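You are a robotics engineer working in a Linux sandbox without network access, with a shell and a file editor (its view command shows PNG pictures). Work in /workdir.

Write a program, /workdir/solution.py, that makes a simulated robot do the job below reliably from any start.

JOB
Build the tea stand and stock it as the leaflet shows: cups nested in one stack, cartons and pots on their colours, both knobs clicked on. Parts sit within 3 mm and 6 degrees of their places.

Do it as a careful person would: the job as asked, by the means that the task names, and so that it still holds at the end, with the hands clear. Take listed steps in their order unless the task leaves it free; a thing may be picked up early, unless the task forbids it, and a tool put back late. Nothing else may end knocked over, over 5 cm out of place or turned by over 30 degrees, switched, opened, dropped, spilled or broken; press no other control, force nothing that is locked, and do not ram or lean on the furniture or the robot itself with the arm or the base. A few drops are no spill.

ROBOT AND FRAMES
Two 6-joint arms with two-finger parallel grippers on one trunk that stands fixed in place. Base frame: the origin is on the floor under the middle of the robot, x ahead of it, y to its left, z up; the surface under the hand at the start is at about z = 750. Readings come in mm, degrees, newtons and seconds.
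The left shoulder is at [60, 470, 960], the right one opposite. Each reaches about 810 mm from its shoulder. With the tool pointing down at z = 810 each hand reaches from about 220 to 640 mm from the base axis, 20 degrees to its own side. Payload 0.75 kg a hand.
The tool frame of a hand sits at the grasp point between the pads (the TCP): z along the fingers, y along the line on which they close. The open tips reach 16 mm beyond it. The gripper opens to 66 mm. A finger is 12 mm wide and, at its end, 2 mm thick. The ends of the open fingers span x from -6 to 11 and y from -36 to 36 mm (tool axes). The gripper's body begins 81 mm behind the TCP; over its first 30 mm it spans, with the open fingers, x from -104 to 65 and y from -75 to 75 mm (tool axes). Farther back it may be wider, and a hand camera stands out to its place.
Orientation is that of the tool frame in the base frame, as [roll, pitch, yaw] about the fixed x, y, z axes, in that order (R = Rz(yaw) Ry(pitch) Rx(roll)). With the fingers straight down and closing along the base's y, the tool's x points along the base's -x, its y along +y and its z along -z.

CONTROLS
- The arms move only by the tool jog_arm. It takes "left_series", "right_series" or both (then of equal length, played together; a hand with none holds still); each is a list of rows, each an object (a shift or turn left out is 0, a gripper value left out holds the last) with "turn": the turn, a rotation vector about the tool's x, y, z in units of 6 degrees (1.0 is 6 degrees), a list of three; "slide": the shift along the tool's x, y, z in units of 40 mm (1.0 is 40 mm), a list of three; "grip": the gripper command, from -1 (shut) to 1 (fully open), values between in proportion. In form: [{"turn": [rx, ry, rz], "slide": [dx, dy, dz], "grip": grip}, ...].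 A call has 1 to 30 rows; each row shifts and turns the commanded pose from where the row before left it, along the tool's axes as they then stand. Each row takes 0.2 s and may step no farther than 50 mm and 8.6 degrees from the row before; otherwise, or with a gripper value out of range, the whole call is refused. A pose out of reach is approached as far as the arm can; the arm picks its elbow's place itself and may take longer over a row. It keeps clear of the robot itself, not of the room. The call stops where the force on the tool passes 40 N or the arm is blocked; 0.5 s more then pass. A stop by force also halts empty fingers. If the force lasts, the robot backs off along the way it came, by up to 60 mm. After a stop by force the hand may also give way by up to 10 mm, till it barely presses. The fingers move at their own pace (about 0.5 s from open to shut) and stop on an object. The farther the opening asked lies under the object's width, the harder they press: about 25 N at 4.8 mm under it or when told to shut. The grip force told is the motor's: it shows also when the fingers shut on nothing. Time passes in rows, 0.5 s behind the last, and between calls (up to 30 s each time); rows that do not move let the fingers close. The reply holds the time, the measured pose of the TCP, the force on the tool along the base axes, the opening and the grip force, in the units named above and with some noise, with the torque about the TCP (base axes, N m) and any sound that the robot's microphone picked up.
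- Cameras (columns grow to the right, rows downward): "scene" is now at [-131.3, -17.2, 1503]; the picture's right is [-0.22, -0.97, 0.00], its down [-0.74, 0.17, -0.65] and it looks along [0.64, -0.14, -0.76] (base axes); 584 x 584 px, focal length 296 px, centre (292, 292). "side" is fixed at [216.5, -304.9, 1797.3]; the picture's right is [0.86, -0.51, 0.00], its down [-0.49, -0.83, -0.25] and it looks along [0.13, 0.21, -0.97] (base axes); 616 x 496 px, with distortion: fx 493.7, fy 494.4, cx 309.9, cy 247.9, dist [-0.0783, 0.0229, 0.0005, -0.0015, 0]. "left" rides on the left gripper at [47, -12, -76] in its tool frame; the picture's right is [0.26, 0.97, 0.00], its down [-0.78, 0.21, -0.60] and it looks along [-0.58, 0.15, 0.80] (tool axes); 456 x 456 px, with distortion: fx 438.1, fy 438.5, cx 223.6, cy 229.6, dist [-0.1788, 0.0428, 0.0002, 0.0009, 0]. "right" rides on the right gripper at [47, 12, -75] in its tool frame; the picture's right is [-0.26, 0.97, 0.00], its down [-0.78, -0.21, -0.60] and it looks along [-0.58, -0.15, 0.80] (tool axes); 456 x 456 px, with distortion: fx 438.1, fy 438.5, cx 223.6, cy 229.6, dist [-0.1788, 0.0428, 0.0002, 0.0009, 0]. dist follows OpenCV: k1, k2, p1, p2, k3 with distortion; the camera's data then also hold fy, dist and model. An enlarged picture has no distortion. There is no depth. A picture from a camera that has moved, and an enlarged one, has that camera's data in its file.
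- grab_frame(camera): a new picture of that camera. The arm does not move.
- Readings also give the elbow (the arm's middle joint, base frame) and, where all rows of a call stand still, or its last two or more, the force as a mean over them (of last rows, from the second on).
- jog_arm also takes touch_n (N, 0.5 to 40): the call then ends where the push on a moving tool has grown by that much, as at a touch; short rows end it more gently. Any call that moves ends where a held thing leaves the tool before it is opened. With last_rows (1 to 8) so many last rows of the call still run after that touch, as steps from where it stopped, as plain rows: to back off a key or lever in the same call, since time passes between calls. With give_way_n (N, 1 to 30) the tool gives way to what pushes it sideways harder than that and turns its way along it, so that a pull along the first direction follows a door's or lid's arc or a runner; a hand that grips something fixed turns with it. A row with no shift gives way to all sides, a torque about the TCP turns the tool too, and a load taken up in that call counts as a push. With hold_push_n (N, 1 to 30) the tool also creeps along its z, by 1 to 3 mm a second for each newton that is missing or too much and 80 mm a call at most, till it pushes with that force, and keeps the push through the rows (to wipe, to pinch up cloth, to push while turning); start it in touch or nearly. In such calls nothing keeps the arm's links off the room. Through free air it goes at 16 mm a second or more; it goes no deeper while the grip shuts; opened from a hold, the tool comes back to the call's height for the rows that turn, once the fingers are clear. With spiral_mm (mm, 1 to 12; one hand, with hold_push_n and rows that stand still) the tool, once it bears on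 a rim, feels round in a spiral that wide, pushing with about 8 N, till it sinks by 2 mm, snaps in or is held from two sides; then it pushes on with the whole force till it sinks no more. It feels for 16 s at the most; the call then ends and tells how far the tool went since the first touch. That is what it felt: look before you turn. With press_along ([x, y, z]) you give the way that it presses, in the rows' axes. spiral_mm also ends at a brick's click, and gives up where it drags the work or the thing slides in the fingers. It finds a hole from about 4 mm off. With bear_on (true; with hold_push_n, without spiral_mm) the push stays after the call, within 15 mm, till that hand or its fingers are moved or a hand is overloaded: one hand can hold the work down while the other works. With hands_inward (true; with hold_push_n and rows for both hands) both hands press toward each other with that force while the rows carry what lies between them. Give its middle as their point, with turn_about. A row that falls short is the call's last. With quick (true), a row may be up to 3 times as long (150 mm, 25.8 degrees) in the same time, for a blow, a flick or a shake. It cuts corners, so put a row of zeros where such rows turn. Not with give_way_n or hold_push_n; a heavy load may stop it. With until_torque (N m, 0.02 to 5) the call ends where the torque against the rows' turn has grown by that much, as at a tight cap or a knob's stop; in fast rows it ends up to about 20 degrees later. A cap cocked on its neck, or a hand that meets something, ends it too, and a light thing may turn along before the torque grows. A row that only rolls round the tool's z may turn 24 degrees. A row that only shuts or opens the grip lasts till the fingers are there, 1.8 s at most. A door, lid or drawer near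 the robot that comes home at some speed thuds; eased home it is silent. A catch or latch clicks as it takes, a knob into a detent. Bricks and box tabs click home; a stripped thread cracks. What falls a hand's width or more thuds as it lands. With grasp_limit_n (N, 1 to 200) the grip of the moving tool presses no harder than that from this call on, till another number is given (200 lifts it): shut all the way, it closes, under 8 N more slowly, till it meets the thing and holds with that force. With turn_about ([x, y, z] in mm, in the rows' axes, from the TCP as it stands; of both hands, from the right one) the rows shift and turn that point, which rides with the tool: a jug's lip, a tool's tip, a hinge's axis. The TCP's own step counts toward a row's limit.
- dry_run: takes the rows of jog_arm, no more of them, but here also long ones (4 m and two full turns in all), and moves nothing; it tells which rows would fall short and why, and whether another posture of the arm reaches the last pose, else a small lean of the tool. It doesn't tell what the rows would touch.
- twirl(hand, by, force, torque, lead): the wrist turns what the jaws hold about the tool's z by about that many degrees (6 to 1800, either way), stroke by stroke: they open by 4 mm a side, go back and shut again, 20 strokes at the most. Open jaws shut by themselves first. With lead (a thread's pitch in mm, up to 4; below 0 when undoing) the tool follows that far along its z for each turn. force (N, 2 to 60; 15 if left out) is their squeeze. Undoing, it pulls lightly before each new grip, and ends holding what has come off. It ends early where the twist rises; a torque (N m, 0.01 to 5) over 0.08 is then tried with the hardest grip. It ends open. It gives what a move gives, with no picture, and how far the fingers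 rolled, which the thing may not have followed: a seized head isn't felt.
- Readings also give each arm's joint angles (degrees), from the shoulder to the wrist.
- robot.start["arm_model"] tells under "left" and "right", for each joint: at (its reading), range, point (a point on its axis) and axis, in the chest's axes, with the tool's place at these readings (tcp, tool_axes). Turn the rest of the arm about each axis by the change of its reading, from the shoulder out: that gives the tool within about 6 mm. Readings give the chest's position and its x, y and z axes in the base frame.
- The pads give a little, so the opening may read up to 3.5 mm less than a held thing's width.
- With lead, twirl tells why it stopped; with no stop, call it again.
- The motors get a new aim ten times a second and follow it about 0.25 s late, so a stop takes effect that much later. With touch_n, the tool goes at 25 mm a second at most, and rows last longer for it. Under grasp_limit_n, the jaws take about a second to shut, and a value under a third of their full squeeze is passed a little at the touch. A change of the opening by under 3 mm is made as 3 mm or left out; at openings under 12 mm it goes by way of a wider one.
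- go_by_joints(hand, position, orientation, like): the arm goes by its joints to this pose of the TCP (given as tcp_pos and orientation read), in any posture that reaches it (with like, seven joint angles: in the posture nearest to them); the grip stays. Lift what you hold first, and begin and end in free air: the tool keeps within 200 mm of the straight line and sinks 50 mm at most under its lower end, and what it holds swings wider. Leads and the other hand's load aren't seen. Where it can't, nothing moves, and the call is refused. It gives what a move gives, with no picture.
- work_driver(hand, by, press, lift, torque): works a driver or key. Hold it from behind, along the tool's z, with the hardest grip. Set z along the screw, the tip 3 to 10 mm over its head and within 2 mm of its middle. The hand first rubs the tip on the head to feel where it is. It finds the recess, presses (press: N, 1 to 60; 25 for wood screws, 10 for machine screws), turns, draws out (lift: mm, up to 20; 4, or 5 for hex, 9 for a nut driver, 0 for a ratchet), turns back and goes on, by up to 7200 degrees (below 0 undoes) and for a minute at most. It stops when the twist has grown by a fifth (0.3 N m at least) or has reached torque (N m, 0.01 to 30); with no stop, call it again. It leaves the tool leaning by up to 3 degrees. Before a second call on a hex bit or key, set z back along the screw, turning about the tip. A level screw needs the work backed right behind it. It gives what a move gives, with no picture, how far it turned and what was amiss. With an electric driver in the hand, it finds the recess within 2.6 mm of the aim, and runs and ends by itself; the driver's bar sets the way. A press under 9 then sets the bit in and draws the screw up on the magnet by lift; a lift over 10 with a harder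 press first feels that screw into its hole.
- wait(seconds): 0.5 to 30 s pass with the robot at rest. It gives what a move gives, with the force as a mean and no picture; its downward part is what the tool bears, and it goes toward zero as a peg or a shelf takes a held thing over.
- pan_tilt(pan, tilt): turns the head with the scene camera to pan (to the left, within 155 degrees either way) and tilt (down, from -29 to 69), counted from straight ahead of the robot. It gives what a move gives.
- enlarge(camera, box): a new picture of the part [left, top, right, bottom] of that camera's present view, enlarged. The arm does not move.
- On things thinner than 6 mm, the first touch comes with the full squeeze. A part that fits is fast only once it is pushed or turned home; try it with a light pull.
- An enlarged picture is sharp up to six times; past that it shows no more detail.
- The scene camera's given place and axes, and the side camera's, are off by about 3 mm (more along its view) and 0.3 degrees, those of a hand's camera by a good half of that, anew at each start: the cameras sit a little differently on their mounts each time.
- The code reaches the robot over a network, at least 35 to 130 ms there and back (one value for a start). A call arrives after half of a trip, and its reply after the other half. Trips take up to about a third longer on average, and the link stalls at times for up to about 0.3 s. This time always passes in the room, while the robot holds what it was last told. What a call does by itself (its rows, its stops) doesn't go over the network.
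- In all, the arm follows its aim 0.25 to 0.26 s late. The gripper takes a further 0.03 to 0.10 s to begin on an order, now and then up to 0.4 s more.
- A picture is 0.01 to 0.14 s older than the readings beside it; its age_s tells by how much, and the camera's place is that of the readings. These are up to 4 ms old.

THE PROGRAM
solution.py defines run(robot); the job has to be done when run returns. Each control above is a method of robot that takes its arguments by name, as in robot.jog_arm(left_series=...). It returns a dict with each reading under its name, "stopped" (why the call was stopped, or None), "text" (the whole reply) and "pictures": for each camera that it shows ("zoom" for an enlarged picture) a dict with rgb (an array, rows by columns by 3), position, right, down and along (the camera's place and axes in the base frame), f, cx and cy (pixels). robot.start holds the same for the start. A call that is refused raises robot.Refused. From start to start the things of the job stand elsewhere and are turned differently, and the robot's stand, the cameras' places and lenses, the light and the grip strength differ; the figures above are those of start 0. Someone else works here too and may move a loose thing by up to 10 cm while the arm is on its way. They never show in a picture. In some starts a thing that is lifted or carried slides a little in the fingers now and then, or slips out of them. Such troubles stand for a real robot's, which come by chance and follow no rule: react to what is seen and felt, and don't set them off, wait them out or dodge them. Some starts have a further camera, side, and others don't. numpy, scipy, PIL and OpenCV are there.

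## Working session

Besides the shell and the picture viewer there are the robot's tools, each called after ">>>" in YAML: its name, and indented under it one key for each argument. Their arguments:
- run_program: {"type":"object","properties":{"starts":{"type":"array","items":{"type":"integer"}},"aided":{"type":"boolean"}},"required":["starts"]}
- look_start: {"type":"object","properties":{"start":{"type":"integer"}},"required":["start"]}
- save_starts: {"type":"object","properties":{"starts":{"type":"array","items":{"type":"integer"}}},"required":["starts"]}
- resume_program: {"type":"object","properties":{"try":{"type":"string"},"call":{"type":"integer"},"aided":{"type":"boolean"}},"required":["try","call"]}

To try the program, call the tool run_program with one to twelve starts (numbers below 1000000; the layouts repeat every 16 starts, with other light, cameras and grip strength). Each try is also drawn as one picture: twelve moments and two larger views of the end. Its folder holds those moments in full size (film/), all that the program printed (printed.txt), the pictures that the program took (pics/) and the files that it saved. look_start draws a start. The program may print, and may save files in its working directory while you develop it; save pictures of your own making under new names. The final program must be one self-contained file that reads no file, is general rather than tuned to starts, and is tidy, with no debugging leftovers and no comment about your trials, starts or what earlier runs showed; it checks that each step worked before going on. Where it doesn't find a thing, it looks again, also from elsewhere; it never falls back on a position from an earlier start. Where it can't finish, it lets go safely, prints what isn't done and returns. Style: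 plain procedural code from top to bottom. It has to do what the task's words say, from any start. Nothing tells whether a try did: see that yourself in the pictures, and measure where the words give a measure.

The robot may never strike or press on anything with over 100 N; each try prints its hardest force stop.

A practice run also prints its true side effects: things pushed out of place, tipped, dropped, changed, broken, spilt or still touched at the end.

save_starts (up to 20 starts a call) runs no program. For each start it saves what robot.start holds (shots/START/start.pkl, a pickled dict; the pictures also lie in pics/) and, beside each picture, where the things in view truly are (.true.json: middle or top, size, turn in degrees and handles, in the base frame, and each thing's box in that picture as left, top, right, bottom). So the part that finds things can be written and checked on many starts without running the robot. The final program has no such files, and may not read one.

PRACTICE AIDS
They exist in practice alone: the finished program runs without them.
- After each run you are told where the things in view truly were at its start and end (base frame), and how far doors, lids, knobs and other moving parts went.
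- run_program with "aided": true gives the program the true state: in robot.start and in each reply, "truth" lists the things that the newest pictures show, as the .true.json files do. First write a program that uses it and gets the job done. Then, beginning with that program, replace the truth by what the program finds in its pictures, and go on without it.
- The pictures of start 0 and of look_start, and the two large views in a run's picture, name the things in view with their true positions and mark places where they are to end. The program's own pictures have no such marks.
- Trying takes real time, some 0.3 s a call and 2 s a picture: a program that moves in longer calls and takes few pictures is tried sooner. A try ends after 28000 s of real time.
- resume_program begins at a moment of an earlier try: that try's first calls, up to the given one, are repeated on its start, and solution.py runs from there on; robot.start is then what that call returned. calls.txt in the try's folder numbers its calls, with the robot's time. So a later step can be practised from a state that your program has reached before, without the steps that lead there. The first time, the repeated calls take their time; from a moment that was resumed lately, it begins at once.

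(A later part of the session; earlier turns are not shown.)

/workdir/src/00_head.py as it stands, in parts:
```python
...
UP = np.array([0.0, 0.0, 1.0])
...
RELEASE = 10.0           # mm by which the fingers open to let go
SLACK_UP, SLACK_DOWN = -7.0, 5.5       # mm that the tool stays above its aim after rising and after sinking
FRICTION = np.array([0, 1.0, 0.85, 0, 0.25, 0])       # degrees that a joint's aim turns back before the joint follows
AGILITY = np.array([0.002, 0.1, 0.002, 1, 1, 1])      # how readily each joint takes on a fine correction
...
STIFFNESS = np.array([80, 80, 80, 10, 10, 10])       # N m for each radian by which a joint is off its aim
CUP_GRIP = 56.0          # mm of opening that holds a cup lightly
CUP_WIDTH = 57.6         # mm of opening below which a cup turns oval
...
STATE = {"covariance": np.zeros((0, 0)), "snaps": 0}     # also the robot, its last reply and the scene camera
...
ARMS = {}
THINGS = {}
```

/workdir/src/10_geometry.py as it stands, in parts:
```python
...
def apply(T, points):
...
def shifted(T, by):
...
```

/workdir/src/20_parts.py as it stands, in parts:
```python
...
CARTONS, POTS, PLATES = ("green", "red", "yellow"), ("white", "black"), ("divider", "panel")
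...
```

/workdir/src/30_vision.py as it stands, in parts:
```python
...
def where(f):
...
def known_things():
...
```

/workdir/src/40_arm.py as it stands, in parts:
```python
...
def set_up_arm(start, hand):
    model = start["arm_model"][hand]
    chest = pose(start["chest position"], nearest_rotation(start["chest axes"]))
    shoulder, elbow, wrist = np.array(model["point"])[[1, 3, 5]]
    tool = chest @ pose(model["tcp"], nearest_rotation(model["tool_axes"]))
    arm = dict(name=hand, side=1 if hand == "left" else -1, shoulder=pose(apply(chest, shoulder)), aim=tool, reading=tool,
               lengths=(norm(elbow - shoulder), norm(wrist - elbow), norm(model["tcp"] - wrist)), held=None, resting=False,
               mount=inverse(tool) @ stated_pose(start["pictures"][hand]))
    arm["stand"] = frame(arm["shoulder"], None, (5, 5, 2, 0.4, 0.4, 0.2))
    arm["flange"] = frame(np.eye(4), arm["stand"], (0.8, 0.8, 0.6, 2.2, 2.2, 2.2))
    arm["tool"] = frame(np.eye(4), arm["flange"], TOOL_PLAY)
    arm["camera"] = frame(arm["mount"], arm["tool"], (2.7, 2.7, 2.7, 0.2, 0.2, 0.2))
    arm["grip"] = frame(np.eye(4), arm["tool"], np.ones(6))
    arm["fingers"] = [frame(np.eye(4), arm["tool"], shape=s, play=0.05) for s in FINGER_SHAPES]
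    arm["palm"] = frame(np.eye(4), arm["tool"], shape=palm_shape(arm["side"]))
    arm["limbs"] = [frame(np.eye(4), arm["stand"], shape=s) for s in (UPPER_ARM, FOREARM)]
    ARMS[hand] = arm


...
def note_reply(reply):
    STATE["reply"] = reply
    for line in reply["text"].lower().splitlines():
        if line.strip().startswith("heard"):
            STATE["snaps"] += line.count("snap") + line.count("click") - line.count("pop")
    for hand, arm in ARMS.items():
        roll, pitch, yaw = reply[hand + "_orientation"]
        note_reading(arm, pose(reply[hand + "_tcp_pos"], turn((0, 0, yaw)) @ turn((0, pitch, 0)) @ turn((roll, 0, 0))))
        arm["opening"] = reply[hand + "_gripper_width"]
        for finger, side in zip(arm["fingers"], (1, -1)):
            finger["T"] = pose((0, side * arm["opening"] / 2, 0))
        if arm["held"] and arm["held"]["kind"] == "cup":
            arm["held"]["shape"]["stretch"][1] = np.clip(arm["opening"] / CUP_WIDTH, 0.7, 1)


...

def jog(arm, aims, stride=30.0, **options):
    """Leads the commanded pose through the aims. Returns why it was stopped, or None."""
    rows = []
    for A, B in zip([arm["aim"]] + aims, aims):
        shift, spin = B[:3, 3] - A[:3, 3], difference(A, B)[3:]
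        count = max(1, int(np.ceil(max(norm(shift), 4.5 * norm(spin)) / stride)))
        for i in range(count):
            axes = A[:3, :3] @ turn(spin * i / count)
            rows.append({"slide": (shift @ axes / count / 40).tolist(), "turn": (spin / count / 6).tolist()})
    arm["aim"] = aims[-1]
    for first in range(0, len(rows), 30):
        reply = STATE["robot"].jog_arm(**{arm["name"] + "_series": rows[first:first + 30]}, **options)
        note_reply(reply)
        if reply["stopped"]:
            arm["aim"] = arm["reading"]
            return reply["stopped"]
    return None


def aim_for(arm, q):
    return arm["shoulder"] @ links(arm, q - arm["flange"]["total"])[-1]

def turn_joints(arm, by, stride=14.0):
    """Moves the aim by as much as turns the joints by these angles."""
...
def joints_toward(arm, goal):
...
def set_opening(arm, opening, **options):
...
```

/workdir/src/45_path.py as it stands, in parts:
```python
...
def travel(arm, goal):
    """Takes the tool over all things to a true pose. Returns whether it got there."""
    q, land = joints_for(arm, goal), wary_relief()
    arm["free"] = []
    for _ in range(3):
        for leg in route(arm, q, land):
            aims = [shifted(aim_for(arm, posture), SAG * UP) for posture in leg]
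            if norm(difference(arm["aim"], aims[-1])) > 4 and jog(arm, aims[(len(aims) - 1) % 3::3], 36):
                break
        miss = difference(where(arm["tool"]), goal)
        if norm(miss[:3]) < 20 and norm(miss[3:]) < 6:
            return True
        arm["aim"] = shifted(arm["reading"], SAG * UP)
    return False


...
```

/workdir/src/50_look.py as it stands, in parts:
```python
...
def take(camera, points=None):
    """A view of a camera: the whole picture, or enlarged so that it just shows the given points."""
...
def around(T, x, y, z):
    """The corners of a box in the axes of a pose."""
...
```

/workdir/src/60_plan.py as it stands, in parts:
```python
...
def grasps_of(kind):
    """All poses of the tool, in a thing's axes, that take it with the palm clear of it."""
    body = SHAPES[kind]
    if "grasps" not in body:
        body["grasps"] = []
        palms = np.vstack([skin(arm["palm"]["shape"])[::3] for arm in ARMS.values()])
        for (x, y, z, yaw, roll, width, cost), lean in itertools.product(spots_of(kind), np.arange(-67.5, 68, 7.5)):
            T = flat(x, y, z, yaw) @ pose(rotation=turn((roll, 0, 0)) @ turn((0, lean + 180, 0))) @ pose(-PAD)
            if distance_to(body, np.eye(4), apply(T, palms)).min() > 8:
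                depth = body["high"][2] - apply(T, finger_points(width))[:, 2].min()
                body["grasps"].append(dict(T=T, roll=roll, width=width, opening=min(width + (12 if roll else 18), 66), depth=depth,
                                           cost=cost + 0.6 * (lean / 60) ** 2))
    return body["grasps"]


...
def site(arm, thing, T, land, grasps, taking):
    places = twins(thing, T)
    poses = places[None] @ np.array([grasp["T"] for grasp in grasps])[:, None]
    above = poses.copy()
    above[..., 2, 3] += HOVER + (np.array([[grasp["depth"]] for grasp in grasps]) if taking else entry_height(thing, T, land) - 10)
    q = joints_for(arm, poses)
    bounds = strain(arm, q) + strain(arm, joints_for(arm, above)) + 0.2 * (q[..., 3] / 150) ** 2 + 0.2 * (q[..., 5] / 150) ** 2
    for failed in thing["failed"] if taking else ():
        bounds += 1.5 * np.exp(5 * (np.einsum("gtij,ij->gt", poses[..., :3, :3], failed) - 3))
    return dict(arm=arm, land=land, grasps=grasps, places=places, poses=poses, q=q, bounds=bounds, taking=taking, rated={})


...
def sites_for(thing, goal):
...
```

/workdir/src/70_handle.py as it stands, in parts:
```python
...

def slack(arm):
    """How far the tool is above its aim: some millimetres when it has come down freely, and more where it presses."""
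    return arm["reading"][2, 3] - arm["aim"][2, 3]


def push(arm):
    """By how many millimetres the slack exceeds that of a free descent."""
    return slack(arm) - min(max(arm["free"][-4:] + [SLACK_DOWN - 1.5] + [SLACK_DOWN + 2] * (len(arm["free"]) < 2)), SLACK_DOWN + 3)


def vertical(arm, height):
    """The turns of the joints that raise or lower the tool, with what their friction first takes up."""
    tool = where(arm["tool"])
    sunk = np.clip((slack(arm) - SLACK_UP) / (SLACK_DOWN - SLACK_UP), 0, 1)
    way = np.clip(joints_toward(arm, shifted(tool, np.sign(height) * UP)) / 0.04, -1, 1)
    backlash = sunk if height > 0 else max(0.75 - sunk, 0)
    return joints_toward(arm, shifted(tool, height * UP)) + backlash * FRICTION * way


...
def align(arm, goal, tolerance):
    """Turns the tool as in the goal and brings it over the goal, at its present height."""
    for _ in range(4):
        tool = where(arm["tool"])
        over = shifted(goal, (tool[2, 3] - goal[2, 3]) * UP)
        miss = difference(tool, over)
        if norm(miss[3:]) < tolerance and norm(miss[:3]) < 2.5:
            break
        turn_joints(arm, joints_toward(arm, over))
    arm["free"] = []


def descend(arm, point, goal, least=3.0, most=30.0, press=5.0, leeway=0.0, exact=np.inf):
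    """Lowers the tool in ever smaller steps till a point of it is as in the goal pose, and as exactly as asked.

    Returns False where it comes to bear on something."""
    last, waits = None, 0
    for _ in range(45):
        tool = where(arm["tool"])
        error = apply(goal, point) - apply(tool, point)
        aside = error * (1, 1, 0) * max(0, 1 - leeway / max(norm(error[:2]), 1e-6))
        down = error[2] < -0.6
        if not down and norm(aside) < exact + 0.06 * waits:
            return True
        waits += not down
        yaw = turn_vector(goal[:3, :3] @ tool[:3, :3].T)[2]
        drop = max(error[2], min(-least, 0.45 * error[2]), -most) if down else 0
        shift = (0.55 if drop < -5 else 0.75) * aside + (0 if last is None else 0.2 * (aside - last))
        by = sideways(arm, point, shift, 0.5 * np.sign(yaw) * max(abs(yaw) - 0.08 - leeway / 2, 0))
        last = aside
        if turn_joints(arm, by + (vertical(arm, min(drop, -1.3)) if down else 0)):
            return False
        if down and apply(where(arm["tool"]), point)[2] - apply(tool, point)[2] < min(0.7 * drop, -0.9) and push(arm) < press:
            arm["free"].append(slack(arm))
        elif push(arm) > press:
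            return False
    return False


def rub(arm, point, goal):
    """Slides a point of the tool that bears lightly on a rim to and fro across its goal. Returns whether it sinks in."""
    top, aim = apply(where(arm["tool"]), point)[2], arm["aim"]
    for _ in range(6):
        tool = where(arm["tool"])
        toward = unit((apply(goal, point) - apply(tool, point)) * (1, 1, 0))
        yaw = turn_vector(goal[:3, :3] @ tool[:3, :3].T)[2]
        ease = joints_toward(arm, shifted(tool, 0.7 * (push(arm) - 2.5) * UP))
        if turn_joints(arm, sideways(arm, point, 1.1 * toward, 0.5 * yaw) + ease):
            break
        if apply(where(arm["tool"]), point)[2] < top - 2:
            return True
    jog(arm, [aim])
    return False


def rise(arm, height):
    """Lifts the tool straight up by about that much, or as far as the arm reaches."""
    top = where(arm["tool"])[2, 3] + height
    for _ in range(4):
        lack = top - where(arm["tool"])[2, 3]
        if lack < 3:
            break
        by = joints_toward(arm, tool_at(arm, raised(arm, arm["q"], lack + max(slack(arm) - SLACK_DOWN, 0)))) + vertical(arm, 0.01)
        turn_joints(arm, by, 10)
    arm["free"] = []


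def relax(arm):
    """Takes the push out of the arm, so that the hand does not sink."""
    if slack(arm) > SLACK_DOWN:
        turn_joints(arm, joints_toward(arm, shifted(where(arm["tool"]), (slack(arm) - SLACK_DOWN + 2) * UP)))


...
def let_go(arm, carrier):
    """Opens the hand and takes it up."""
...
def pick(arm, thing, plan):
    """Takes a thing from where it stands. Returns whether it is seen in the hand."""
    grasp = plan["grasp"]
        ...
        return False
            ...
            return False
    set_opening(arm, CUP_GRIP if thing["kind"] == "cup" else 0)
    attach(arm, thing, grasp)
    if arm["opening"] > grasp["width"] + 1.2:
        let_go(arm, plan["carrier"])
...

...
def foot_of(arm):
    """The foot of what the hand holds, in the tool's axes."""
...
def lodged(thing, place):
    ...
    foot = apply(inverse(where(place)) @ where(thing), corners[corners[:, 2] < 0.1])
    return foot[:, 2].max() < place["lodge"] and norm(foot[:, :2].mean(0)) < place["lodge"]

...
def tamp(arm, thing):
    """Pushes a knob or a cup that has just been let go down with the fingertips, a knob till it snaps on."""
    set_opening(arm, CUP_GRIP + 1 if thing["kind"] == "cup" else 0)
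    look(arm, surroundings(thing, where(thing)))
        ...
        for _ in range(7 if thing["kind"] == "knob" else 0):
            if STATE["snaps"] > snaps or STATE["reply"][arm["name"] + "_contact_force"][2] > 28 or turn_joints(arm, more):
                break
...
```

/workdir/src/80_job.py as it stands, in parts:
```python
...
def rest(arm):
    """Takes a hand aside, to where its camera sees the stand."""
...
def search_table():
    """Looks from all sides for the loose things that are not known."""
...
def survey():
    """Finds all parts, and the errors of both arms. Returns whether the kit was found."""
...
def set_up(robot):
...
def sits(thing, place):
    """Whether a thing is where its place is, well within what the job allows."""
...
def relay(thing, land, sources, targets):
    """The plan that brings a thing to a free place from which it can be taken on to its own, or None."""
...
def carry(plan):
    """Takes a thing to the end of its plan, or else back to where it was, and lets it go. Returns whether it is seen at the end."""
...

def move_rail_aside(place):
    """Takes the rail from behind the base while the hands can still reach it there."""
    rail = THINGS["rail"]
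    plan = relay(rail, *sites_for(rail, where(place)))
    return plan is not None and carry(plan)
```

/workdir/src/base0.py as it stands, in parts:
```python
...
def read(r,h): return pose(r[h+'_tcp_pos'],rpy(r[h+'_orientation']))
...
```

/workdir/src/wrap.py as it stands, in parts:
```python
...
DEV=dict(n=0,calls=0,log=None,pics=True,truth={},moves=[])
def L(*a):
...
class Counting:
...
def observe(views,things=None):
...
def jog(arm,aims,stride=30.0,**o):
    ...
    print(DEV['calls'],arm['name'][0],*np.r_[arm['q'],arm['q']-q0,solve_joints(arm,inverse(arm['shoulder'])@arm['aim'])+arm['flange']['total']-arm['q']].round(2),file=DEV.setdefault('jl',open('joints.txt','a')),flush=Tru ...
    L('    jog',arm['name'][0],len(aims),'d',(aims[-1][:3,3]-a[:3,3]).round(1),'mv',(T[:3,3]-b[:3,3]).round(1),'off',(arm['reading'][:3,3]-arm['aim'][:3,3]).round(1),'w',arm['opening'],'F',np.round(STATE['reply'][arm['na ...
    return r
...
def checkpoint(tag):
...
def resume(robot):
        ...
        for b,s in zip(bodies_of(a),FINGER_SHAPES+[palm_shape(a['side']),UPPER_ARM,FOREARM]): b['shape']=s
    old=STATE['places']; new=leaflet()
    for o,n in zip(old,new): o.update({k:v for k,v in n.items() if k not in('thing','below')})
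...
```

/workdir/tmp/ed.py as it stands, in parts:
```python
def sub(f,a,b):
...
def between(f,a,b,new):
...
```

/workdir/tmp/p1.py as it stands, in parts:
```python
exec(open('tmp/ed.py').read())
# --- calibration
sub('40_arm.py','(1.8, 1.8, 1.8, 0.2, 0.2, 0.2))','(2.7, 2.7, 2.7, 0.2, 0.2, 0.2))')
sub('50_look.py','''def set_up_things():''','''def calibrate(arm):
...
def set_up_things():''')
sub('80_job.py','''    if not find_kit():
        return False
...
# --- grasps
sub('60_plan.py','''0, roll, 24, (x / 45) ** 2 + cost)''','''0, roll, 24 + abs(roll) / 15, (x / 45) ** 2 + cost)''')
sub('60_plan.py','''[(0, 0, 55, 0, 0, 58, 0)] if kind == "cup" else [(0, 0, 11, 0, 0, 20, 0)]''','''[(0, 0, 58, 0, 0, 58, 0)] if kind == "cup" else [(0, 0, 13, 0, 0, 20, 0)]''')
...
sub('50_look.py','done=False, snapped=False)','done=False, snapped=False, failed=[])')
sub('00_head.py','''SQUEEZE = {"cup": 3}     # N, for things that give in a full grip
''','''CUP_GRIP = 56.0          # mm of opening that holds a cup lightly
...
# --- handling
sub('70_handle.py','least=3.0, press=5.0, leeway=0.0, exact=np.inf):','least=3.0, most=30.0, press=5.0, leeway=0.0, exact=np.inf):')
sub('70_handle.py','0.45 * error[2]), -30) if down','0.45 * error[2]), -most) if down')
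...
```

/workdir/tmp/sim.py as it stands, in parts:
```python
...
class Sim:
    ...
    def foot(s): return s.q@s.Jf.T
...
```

```bash
cd /workdir && cp -r src src_old4 && cat > tmp/p2.py <<'E'
exec(open('tmp/ed.py').read())
sub('00_head.py','CUP_GRIP = 56.0 ','CUP_GRIP = 54.5 ')
sub('40_arm.py','held=None, resting=False,\n','held=None, resting=False,\n               drag=DRAG, level=0.0,')
sub('40_arm.py','level=0.0,               mount','level=0.0, mount')
sub('00_head.py','FRICTION = ','DRAG = 3.4               # N that friction adds to the upward force on a sinking tool, till that is measured\nFRICTION = ')
sub('40_arm.py','''        arm["opening"] = reply[hand + "_gripper_width"]
''','''        arm["opening"], arm["force"] = reply[hand + "_gripper_width"], reply[hand + "_contact_force"][2]
''')
sub('40_arm.py','''def jog(arm, aims''','''def push(arm):
    """By how many newtons the tool bears on something; about as many millimetres of its aim make that push."""
    return arm["force"] - arm["drag"]


def slack(arm):
    """How far the tool is above its aim: SLACK_DOWN when it has come down freely, and less while friction holds it."""
    return arm["reading"][2, 3] - arm["aim"][2, 3] - arm["level"]


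def jog(arm, aims''')
sub('40_arm.py','''    rows = []
    for A, B in zip([arm["aim"]]''','''    rows, height = [], arm["reading"][2, 3]
    for A, B in zip([arm["aim"]]''')
sub('40_arm.py','''            return reply["stopped"]
    return None
''','''            return reply["stopped"]
    if arm["reading"][2, 3] < height - 4 and -1.2 < push(arm) < 2.5:
        arm["level"] += 0.5 * (slack(arm) - SLACK_DOWN)
        arm["drag"] += 0.04 * push(arm)
    return None
''')
sub('00_head.py','SLACK_UP, SLACK_DOWN = -7.0, 5.5 ','SLACK_UP, SLACK_DOWN = -8.0, 4.5 ')
between('70_handle.py','def slack(arm)','def vertical','')
sub('70_handle.py','max(0.75 - sunk, 0)','max(0.8 - sunk, 0)')
sub('70_handle.py','''        turn_joints(arm, joints_toward(arm, over))
    arm["free"] = []
''','''        turn_joints(arm, joints_toward(arm, over))
''')
sub('70_handle.py','''        if turn_joints(arm, by + (vertical(arm, min(drop, -1.3)) if down else 0)):
            return False
        if down and apply(where(arm["tool"]), point)[2] - apply(tool, point)[2] < min(0.7 * drop, -0.9) and push(arm) < press:
            arm["free"].append(slack(arm))
        elif push(arm) > press:
            return False
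''','''        if turn_joints(arm, by + (vertical(arm, min(drop, -1.3)) if down else 0)) or push(arm) > press:
            return False
''')
sub('70_handle.py','lack + max(slack(arm) - SLACK_DOWN, 0)','lack + max(push(arm), 0)')
sub('70_handle.py','''        turn_joints(arm, by, 10)
    arm["free"] = []
''','''        turn_joints(arm, by, 10)
''')
sub('70_handle.py','''    if slack(arm) > SLACK_DOWN:
        turn_joints(arm, joints_toward(arm, shifted(where(arm["tool"]), (slack(arm) - SLACK_DOWN + 2) * UP)))''','''    if push(arm) > 1.3:
        turn_joints(arm, joints_toward(arm, shifted(where(arm["tool"]), (0.85 * push(arm) + 1.5) * UP)))''')
sub('70_handle.py','0.7 * (push(arm) - 2.5) * UP','0.5 * (push(arm) - 2.5) * UP')
sub('70_handle.py','STATE["reply"][arm["name"] + "_contact_force"][2] > 28','arm["force"] > 28')
sub('45_path.py','''    arm["free"] = []
''','')
sub('45_path.py','norm(miss[:3]) < 20 and','norm(miss[:3]) < 25 and')
sub('70_handle.py','set_opening(arm, CUP_GRIP if thing["kind"] == "cup" else 0)\n    attach','set_opening(arm, CUP_GRIP - 1.2 * len(thing["failed"]) if thing["kind"] == "cup" else 0)\n    attach')
sub('70_handle.py','set_opening(arm, CUP_GRIP + 1 if','set_opening(arm, CUP_WIDTH if')
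sub('70_handle.py','if arm["opening"] > grasp["width"] + 1.2:','if arm["opening"] > grasp["width"] + 1.2:')
sub('70_handle.py','return foot[:, 2].max() < place["lodge"] and','return -5 < foot[:, 2].max() < place["lodge"] and')
sub('60_plan.py','cost=cost + 0.6 * (lean / 60) ** 2))','cost=cost + 0.6 * ((abs(lean) - LEANS.get(kind, 0)) / 60) ** 2))')
sub('60_plan.py','''cost=cost + 0.6 * ((abs(lean) - LEANS.get(kind, 0)) / 60) ** 2))''','''cost=cost + 0.6 * (lean / 60) ** 2 + (kind == "cup" and abs(lean) < 20)))''')
sub('60_plan.py','''    above = poses.copy()
''','''    if not taking:      # a rolled hand's lower finger meets the table before the thing does
        poses[..., 2, 3] += [[abs(grasp["roll"]) / 2] for grasp in grasps]
    above = poses.copy()
''')
between('80_job.py','def move_rail_aside',None,'''def move_rail_aside(place):
    """Takes the rail from behind the base while the hands can still reach it there."""
    rail = THINGS["rail"]
    for _ in range(3):
        if len(known_things()) < len(THINGS):
            search_table()
        plan = rail["known"] and relay(rail, *sites_for(rail, where(place)))
        if not plan or carry(plan):
            return


def report(places):
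    """Looks at the stand from both sides and from above, and prints what is not done."""
    base = THINGS["base"]
    observe([take(camera, around(where(base), (-170, 170), (-70, 70), (0, 200))) for camera in ("scene", *ARMS)])
    for place in places:
        if place["thing"] is None:
            print("Not done: the place of the %s at %s on the base is not filled." % (place["kind"], place["nominal"][:3, 3].round()))
        elif not sits(place["thing"], place):
            print("In doubt: the %s is not seen exactly in its place." % place["thing"]["name"])


def run(robot):
    set_up(robot)
    places = []
    try:
        if survey():
            places = leaflet()
            move_rail_aside(next(place for place in places if place["kind"] == "rail"))
            for place in places:
                if not fill(place):
                    break
        else:
            print("Not done: the kit was not found, and nothing was moved.")
    except robot.Refused as refusal:
        print("The robot refused a call:", refusal)
    for arm in ARMS.values():
        if arm["held"]:
            descend(arm, foot_of(arm), shifted(where(arm["tool"]), -400 * UP), most=10, press=3)
            let_go(arm, THINGS["tray"])
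    if places:
        for arm in ARMS.values():
            rest(arm)
        report(places)
''')
sub('wrap.py',"'w',arm['opening'],'F'","'w',arm['opening'],'g',STATE['reply'][arm['name']+'_finger_force'],'s %.1f'%slack(arm),'F'")
E
python tmp/p2.py && sed -i 's/w (\\S+) F /w (\\S+) (?:g \\S+ s \\S+ )?F /' tmp/sl.py && grep -n '"free"\|slack' src/[0-9]*.py | cut -c1-150; cat build.sh
cat > src/e8.py <<'E'
_run=run; _fill=fill
SKIP=()
def fill(place):
    k=[p is place for p in STATE['places']].index(True)
    if place['thing'] or place['kind'] in SKIP: return True
    if k==0: checkpoint('00')
    DEV['cap']=min(DEV['calls']+450,2600)
    r=_fill(place); L('FILL',k,place['kind'],r); DEV['cap']=1e9
    checkpoint('%02d'%(k+1))
    return r
_leaflet=leaflet
def leaflet():
    STATE['places']=_leaflet(); return STATE['places']
def run(robot):
    robot=Counting(robot)
    try:
        if robot.start['time_s']<1: return _run(robot)
        resume(robot)
        for place in STATE['places']:
            if not fill(place): break
        for arm in ARMS.values(): rest(arm)
        report(STATE['places'])
    except RuntimeError as e: print('ERR',e); L('ERR',e); checkpoint('99')
E
sed -i "s/old=STATE\['places'\]; new=leaflet()/old=STATE['places']; new=_leaflet()/" src/wrap.py
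sed "s/^SKIP=()/SKIP=('divider','cup')+CARTONS+POTS/" src/e8.py > src/e18.py
export OMP_NUM_THREADS=1 OPENBLAS_NUM_THREADS=1; (python tmp/t_plan.py 1 10 2 3 4 5 6 7 > tmp/o1.txt 2>&1 & python tmp/t_plan.py 0 8 9 11 12 13 14 15 > tmp/o2.txt 2>&1; wait); cat tmp/o1.txt tmp/o2.txt | sed -E 's/(gree|red|yell|whit|blac|knob):[lr][0-3][^ ]* //g' | cut -c1-420
```

```text
src/30_vision.py:162:    slack = 1.0 + 3 * norm(aside, axis=1) * reach / view["f"]
src/30_vision.py:163:    slack = np.where(edges >= ROUND_EDGE, slack + 6, slack)
src/30_vision.py:164:    real = ((owner[:2] == index) & (abs(depth[:2] - reach) < slack)).any(0) & (depth[:2] > reach - slack - 5).all(0)
src/40_arm.py:107:def slack(arm):
src/40_arm.py:129:        arm["level"] += 0.5 * (slack(arm) - SLACK_DOWN)
src/50_look.py:95:    shade, slack = gap.mean(-1), 0.09 + 0.35 * colours.std(-1)
src/50_look.py:96:    return np.exp(-0.5 * (3 * gap.var(-1) / slack ** 2 + (np.maximum(abs(shade) - 0.3, 0) / 0.3) ** 2))
src/70_handle.py:23:    sunk = np.clip((slack(arm) - SLACK_UP) / (SLACK_DOWN - SLACK_UP), 0, 1)
#!/bin/bash
# usage: build.sh experiment [run tag]
cd /workdir
cat src/[0-9]*.py src/wrap.py src/$1.py > solution.py
if [ -n "$2" ]; then echo "RESUME=('$2','$3')" >> solution.py; grep "CHECKPOINT $3" runs/$2/log.txt; fi
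python -m pyflakes solution.py 2>/dev/null | head; python -c "import ast;ast.parse(open('solution.py').read())"
1 9 park:Rr18.0@-110,7/31[450 120] wall:r7.1@-68,42/45 wall:r0.5@0,42/30 divi:Rr4.2@-45,50/23[-110 -146]r1.4@0,50/52 divi:r4.0@-32,57/30 gree:Rr5.3@0,63/15[  45 -120]r3.1@0,69/60 yell:r4.8@0,73/45 cup:l0.7@0,58/30 cup:l2.1@0,58/30 cup:l1.9@0,58/60 cup:l1.9@0,58/60 cup:l1.9@0,58/60 pane:Rr3.2@-12,116/30[-110 -146]l0.8@34,78/30 pane:r0.1@-12,116/15 rail:r4.0@55,10/38 knob:Rl4.7@0,13/38[   0 -120]r1.0@0,13/15
10 8 park:Rr7.5@40,7/26[450 -40] wall:r0.8@-22,42/38 wall:r0.1@0,42/8 divi:r1.8@-16,50/30 divi:r4.7@-32,57/30 red:Rr3.1@0,63/7[ 540 -160]r1.1@0,69/30 cup:l0.7@0,58/30 cup:l2.2@0,58/38 cup:l1.9@0,58/60 cup:l1.9@0,58/60 cup:l1.9@0,58/60 pane:r2.6@34,78/68 pane:r0.0@0,118/8 rail:r1.6@0,10/30 knob:Rl4.5@0,13/38[ -45 -120]r0.9@0,13/0 knob:l2.2@0,13/38
2 9 park:Rr4.8@0,10/30[450 -40] wall:r0.1@0,42/8 wall:r0.2@0,42/0 divi:r2.2@-16,57/23 divi:r3.9@-45,57/23 cup:l0.8@0,58/30 cup:r1.9@0,58/23 cup:l1.9@0,58/60 cup:l1.9@0,58/60 cup:l2.2@0,58/38 pane:r1.6@-34,78/23 pane:r0.0@0,118/0 rail:r0.8@0,10/0 knob:Rl4.3@0,13/30[ -45 -120]r0.8@0,13/0
3 9 park:Rl7.8@40,8/32[-450  -40] wall:l0.5@-22,42/23 wall:l0.2@0,42/8 divi:Rr3.2@-45,50/15[-110 -146]l0.1@0,50/15 divi:r3.4@-45,57/23 cup:l0.6@0,58/23 cup:l1.9@0,58/60 cup:l1.9@0,58/60 cup:l2.0@0,58/23 cup:l2.0@0,58/23 pane:Rr3.1@-12,116/30[-110 -146]l0.7@0,118/0 pane:r0.0@0,118/8 rail:l1.5@0,10/30 knob:l2.2@0,13/52
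4 12 park:Rl12.6@70,7/37[-450  120] wall:l2.8@-95,42/30 wall:l0.3@-22,42/23 divi:Rr3.6@-32,57/30[-110 -146]l0.3@0,50/30 divi:r4.0@-32,57/30 gree:Rr5.5@-14,63/8[  45 -120]l3.1@0,73/38 red:Rr3.8@0,63/0[  45 -120]l1.8@0,69/45 yell:Rr4.6@0,63/0[  45 -120]l2.5@0,69/52 cup:l0.6@0,58/23 cup:l1.9@0,58/23 cup:l1.9@0,58/60 cup:l1.9@0,58/60 cup:l1.9@0,58/23 pane:Rr3.2@-12,116/30[ 110 -146]l0.8@-34,78/38 pane:r0.1@0,118/23 rail:
5 12 park:Rr6.3@20,8/19[495 -40] wall:r0.2@0,42/15 wall:r0.2@0,42/0 divi:r2.0@16,57/22 divi:r3.6@-45,57/23 cup:l0.9@0,58/38 cup:r1.9@0,58/23 cup:l2.0@0,58/60 cup:l2.0@0,58/60 cup:l2.2@0,58/52 pane:r3.8@-34,78/30 pane:r0.0@0,118/0 rail:r1.3@0,11/15 knob:Rl4.7@0,13/38[ -45 -120]r0.8@0,13/0
6 16 park:Rr6.8@-20,7/31[495  40] wall:r0.4@-22,42/23 wall:l0.7@-22,42/23 divi:r1.9@-16,57/30 divi:r4.6@-32,57/30 cup:l0.6@0,58/23 cup:l1.9@0,58/60 cup:l1.9@0,58/60 cup:l1.9@0,58/60 cup:l1.9@0,58/23 pane:Rr3.2@-12,116/30[-110 -146]l0.8@34,78/30 pane:r0.0@0,118/0 rail:r1.4@0,10/22 knob:Rl4.0@0,13/15[ -45 -120]r0.9@0,13/0 knob:l1.1@0,13/15
7 14 park:Rr7.0@-20,7/31[495   0] wall:r0.4@-22,42/23 wall:r0.2@0,42/8 divi:r1.9@-16,50/30 divi:r3.4@-45,57/23 cup:l0.6@0,58/23 cup:l1.9@0,58/23 cup:l1.9@0,58/60 cup:l1.9@0,58/60 cup:l1.9@0,58/60 pane:Rr3.0@-12,116/30[-110 -146]l0.6@0,118/15 pane:r0.0@0,118/0 rail:r1.5@0,10/30 knob:Rl4.1@0,13/15[ -45 -120]r0.9@0,13/0
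0 11 park:Rr4.5@0,10/22[495 -40] wall:r0.0@0,42/0 wall:r0.2@0,42/0 divi:r1.8@16,57/22 divi:r5.3@-45,57/15 cup:l0.7@0,58/30 cup:r1.9@0,58/23 cup:l1.9@0,58/60 cup:l1.9@0,58/60 cup:l2.2@0,58/52 pane:r1.7@-34,78/23 pane:r0.0@0,118/0 rail:r0.8@0,10/0 knob:Rl4.2@0,13/30[ -45 -120]r0.8@0,13/0 knob:l2.1@0,13/38
8 8 park:Rl6.5@40,10/38[-495  -40] wall:l0.2@-22,42/15 wall:l0.2@0,42/0 divi:Rr2.8@-45,50/23[-110 -146]l0.0@0,50/0 divi:r3.4@-45,57/23 gree:r4.1@0,69/45 cup:l0.6@0,58/23 cup:l1.9@0,58/60 cup:l1.8@0,58/60 cup:l1.9@0,58/60 cup:l2.0@0,58/22 pane:Rr3.2@-12,116/30[-110 -146]l0.6@-12,116/7 pane:r0.1@0,118/15 rail:l1.4@0,10/22 knob:l1.7@0,13/45
9 7 park:Rl7.0@-20,7/31[-495    0] wall:l0.4@-22,42/23 wall:l0.2@0,42/8 divi:Rr3.3@45,50/15[ 110 -146]l0.1@0,50/15 divi:r4.0@-32,57/30 gree:r4.5@0,73/60 cup:l0.6@0,58/23 cup:l1.9@0,58/60 cup:l1.9@0,58/60 cup:l1.9@0,58/60 cup:l2.0@0,58/23 pane:Rr3.1@-12,116/30[ 110 -146]l0.6@0,118/23 pane:r0.1@0,118/15 rail:l1.5@0,10/30 knob:l2.2@0,13/52
11 8 park:Rl6.8@0,7/31[-495    0] wall:l0.3@-22,42/23 wall:l0.2@0,42/0 divi:Rr3.4@-45,50/15[110 -93]l0.3@0,50/23 divi:r4.1@-32,57/30 gree:r5.6@0,69/60 cup:l0.6@0,58/23 cup:l1.9@0,58/60 cup:l1.9@0,58/60 cup:l2.0@0,58/60 cup:l2.0@0,58/23 pane:Rr3.2@-12,116/30[ 110 -146]l0.7@-23,98/23 pane:r0.1@0,118/23 rail:l1.4@0,10/22 knob:l1.7@0,13/45
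12 11 park:Rr10.6@-55,7/31[450 120] wall:r1.6@-68,42/30 wall:r0.3@0,42/15 divi:r2.6@-32,57/30 divi:r4.2@-32,57/30 whit:Rr4.0@0,56/0[  45 -120]l2.0@0,63/45 cup:r4.5@0,58/45 cup:Rl4.1@0,58/23[ -45 -120]r1.9@0,58/23 cup:Rl4.0@0,58/23[   0 -120]r1.9@0,58/60 cup:Rl4.0@0,58/23[ -45 -120]r1.9@0,58/23 cup:Rl4.0@0,58/23[ -45 -120]r1.9@0,58/23 pane:Rr2.7@-12,116/30[-110 -146]l0.3@0,118/30 pane:r0.7@-23,98/23 rail:r2.3@20,10/38
13 12 park:Rr10.9@-70,7/31[450 120] wall:r2.3@-68,42/30 wall:r0.3@0,42/23 divi:r4.5@-16,57/45 divi:r4.1@-32,57/30 gree:Rr4.5@14,63/15[495   0]r2.0@0,69/45 cup:l0.6@0,58/23 cup:l1.9@0,58/23 cup:l1.9@0,58/60 cup:l1.9@0,58/60 cup:l2.0@0,58/30 pane:Rr3.2@-12,116/30[-110 -146]l0.8@-12,116/30 pane:r0.1@0,118/15 rail:r2.5@20,10/38 knob:Rl4.4@0,13/38[   0 -120]r1.0@0,13/15 knob:l1.7@0,13/23
14 16 park:Rr5.1@20,10/30[495 -40] wall:r0.1@0,42/8 wall:r0.2@0,42/0 divi:r2.1@-16,57/23 divi:r3.7@-45,57/23 cup:l0.6@0,58/23 cup:l1.9@0,58/60 cup:l1.9@0,58/60 cup:l1.9@0,58/60 cup:l1.9@0,58/23 pane:r1.8@34,78/60 pane:r0.0@0,118/0 rail:r1.1@0,10/7 knob:Rl4.0@0,13/23[ -45 -120]r0.8@0,13/0
15 23 park:Rl11.9@70,7/31[-495  -40] wall:l1.8@-68,42/38 wall:l0.2@0,42/23 divi:Rr3.1@-45,50/23[-110 -146]l0.2@0,50/23 divi:r4.0@-32,57/30 gree:r5.8@0,73/45 cup:l0.6@0,58/23 cup:l1.9@0,58/23 cup:l1.9@0,58/60 cup:l1.9@0,58/60 cup:l1.9@0,58/23 pane:Rr3.2@-12,116/30[ 110 -146]l0.7@-12,116/30 pane:r0.1@-12,116/15 rail:l3.4@0,10/45 knob:Rl4.3@0,13/23[  45 -120]r1.0@0,13/15
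```

```bash
cd /workdir && python - <<'E'
s=open('src/e8.py').read()
s=s.replace("    return r\n_leaflet","    return r or place['kind'] in CARTONS+POTS+('knob',)\n_leaflet")
open('src/e8.py','w').write(s)
E
rm -rf runs/03[3-5]_*/pics runs/03[3-5]_*/s[0-9]*.pkl; df -h /workdir | tail -1; du -sh runs; ./build.sh e8
```

```text
/dev/vda        252G  6.7G   75G   9% /
5.2G	runs
```

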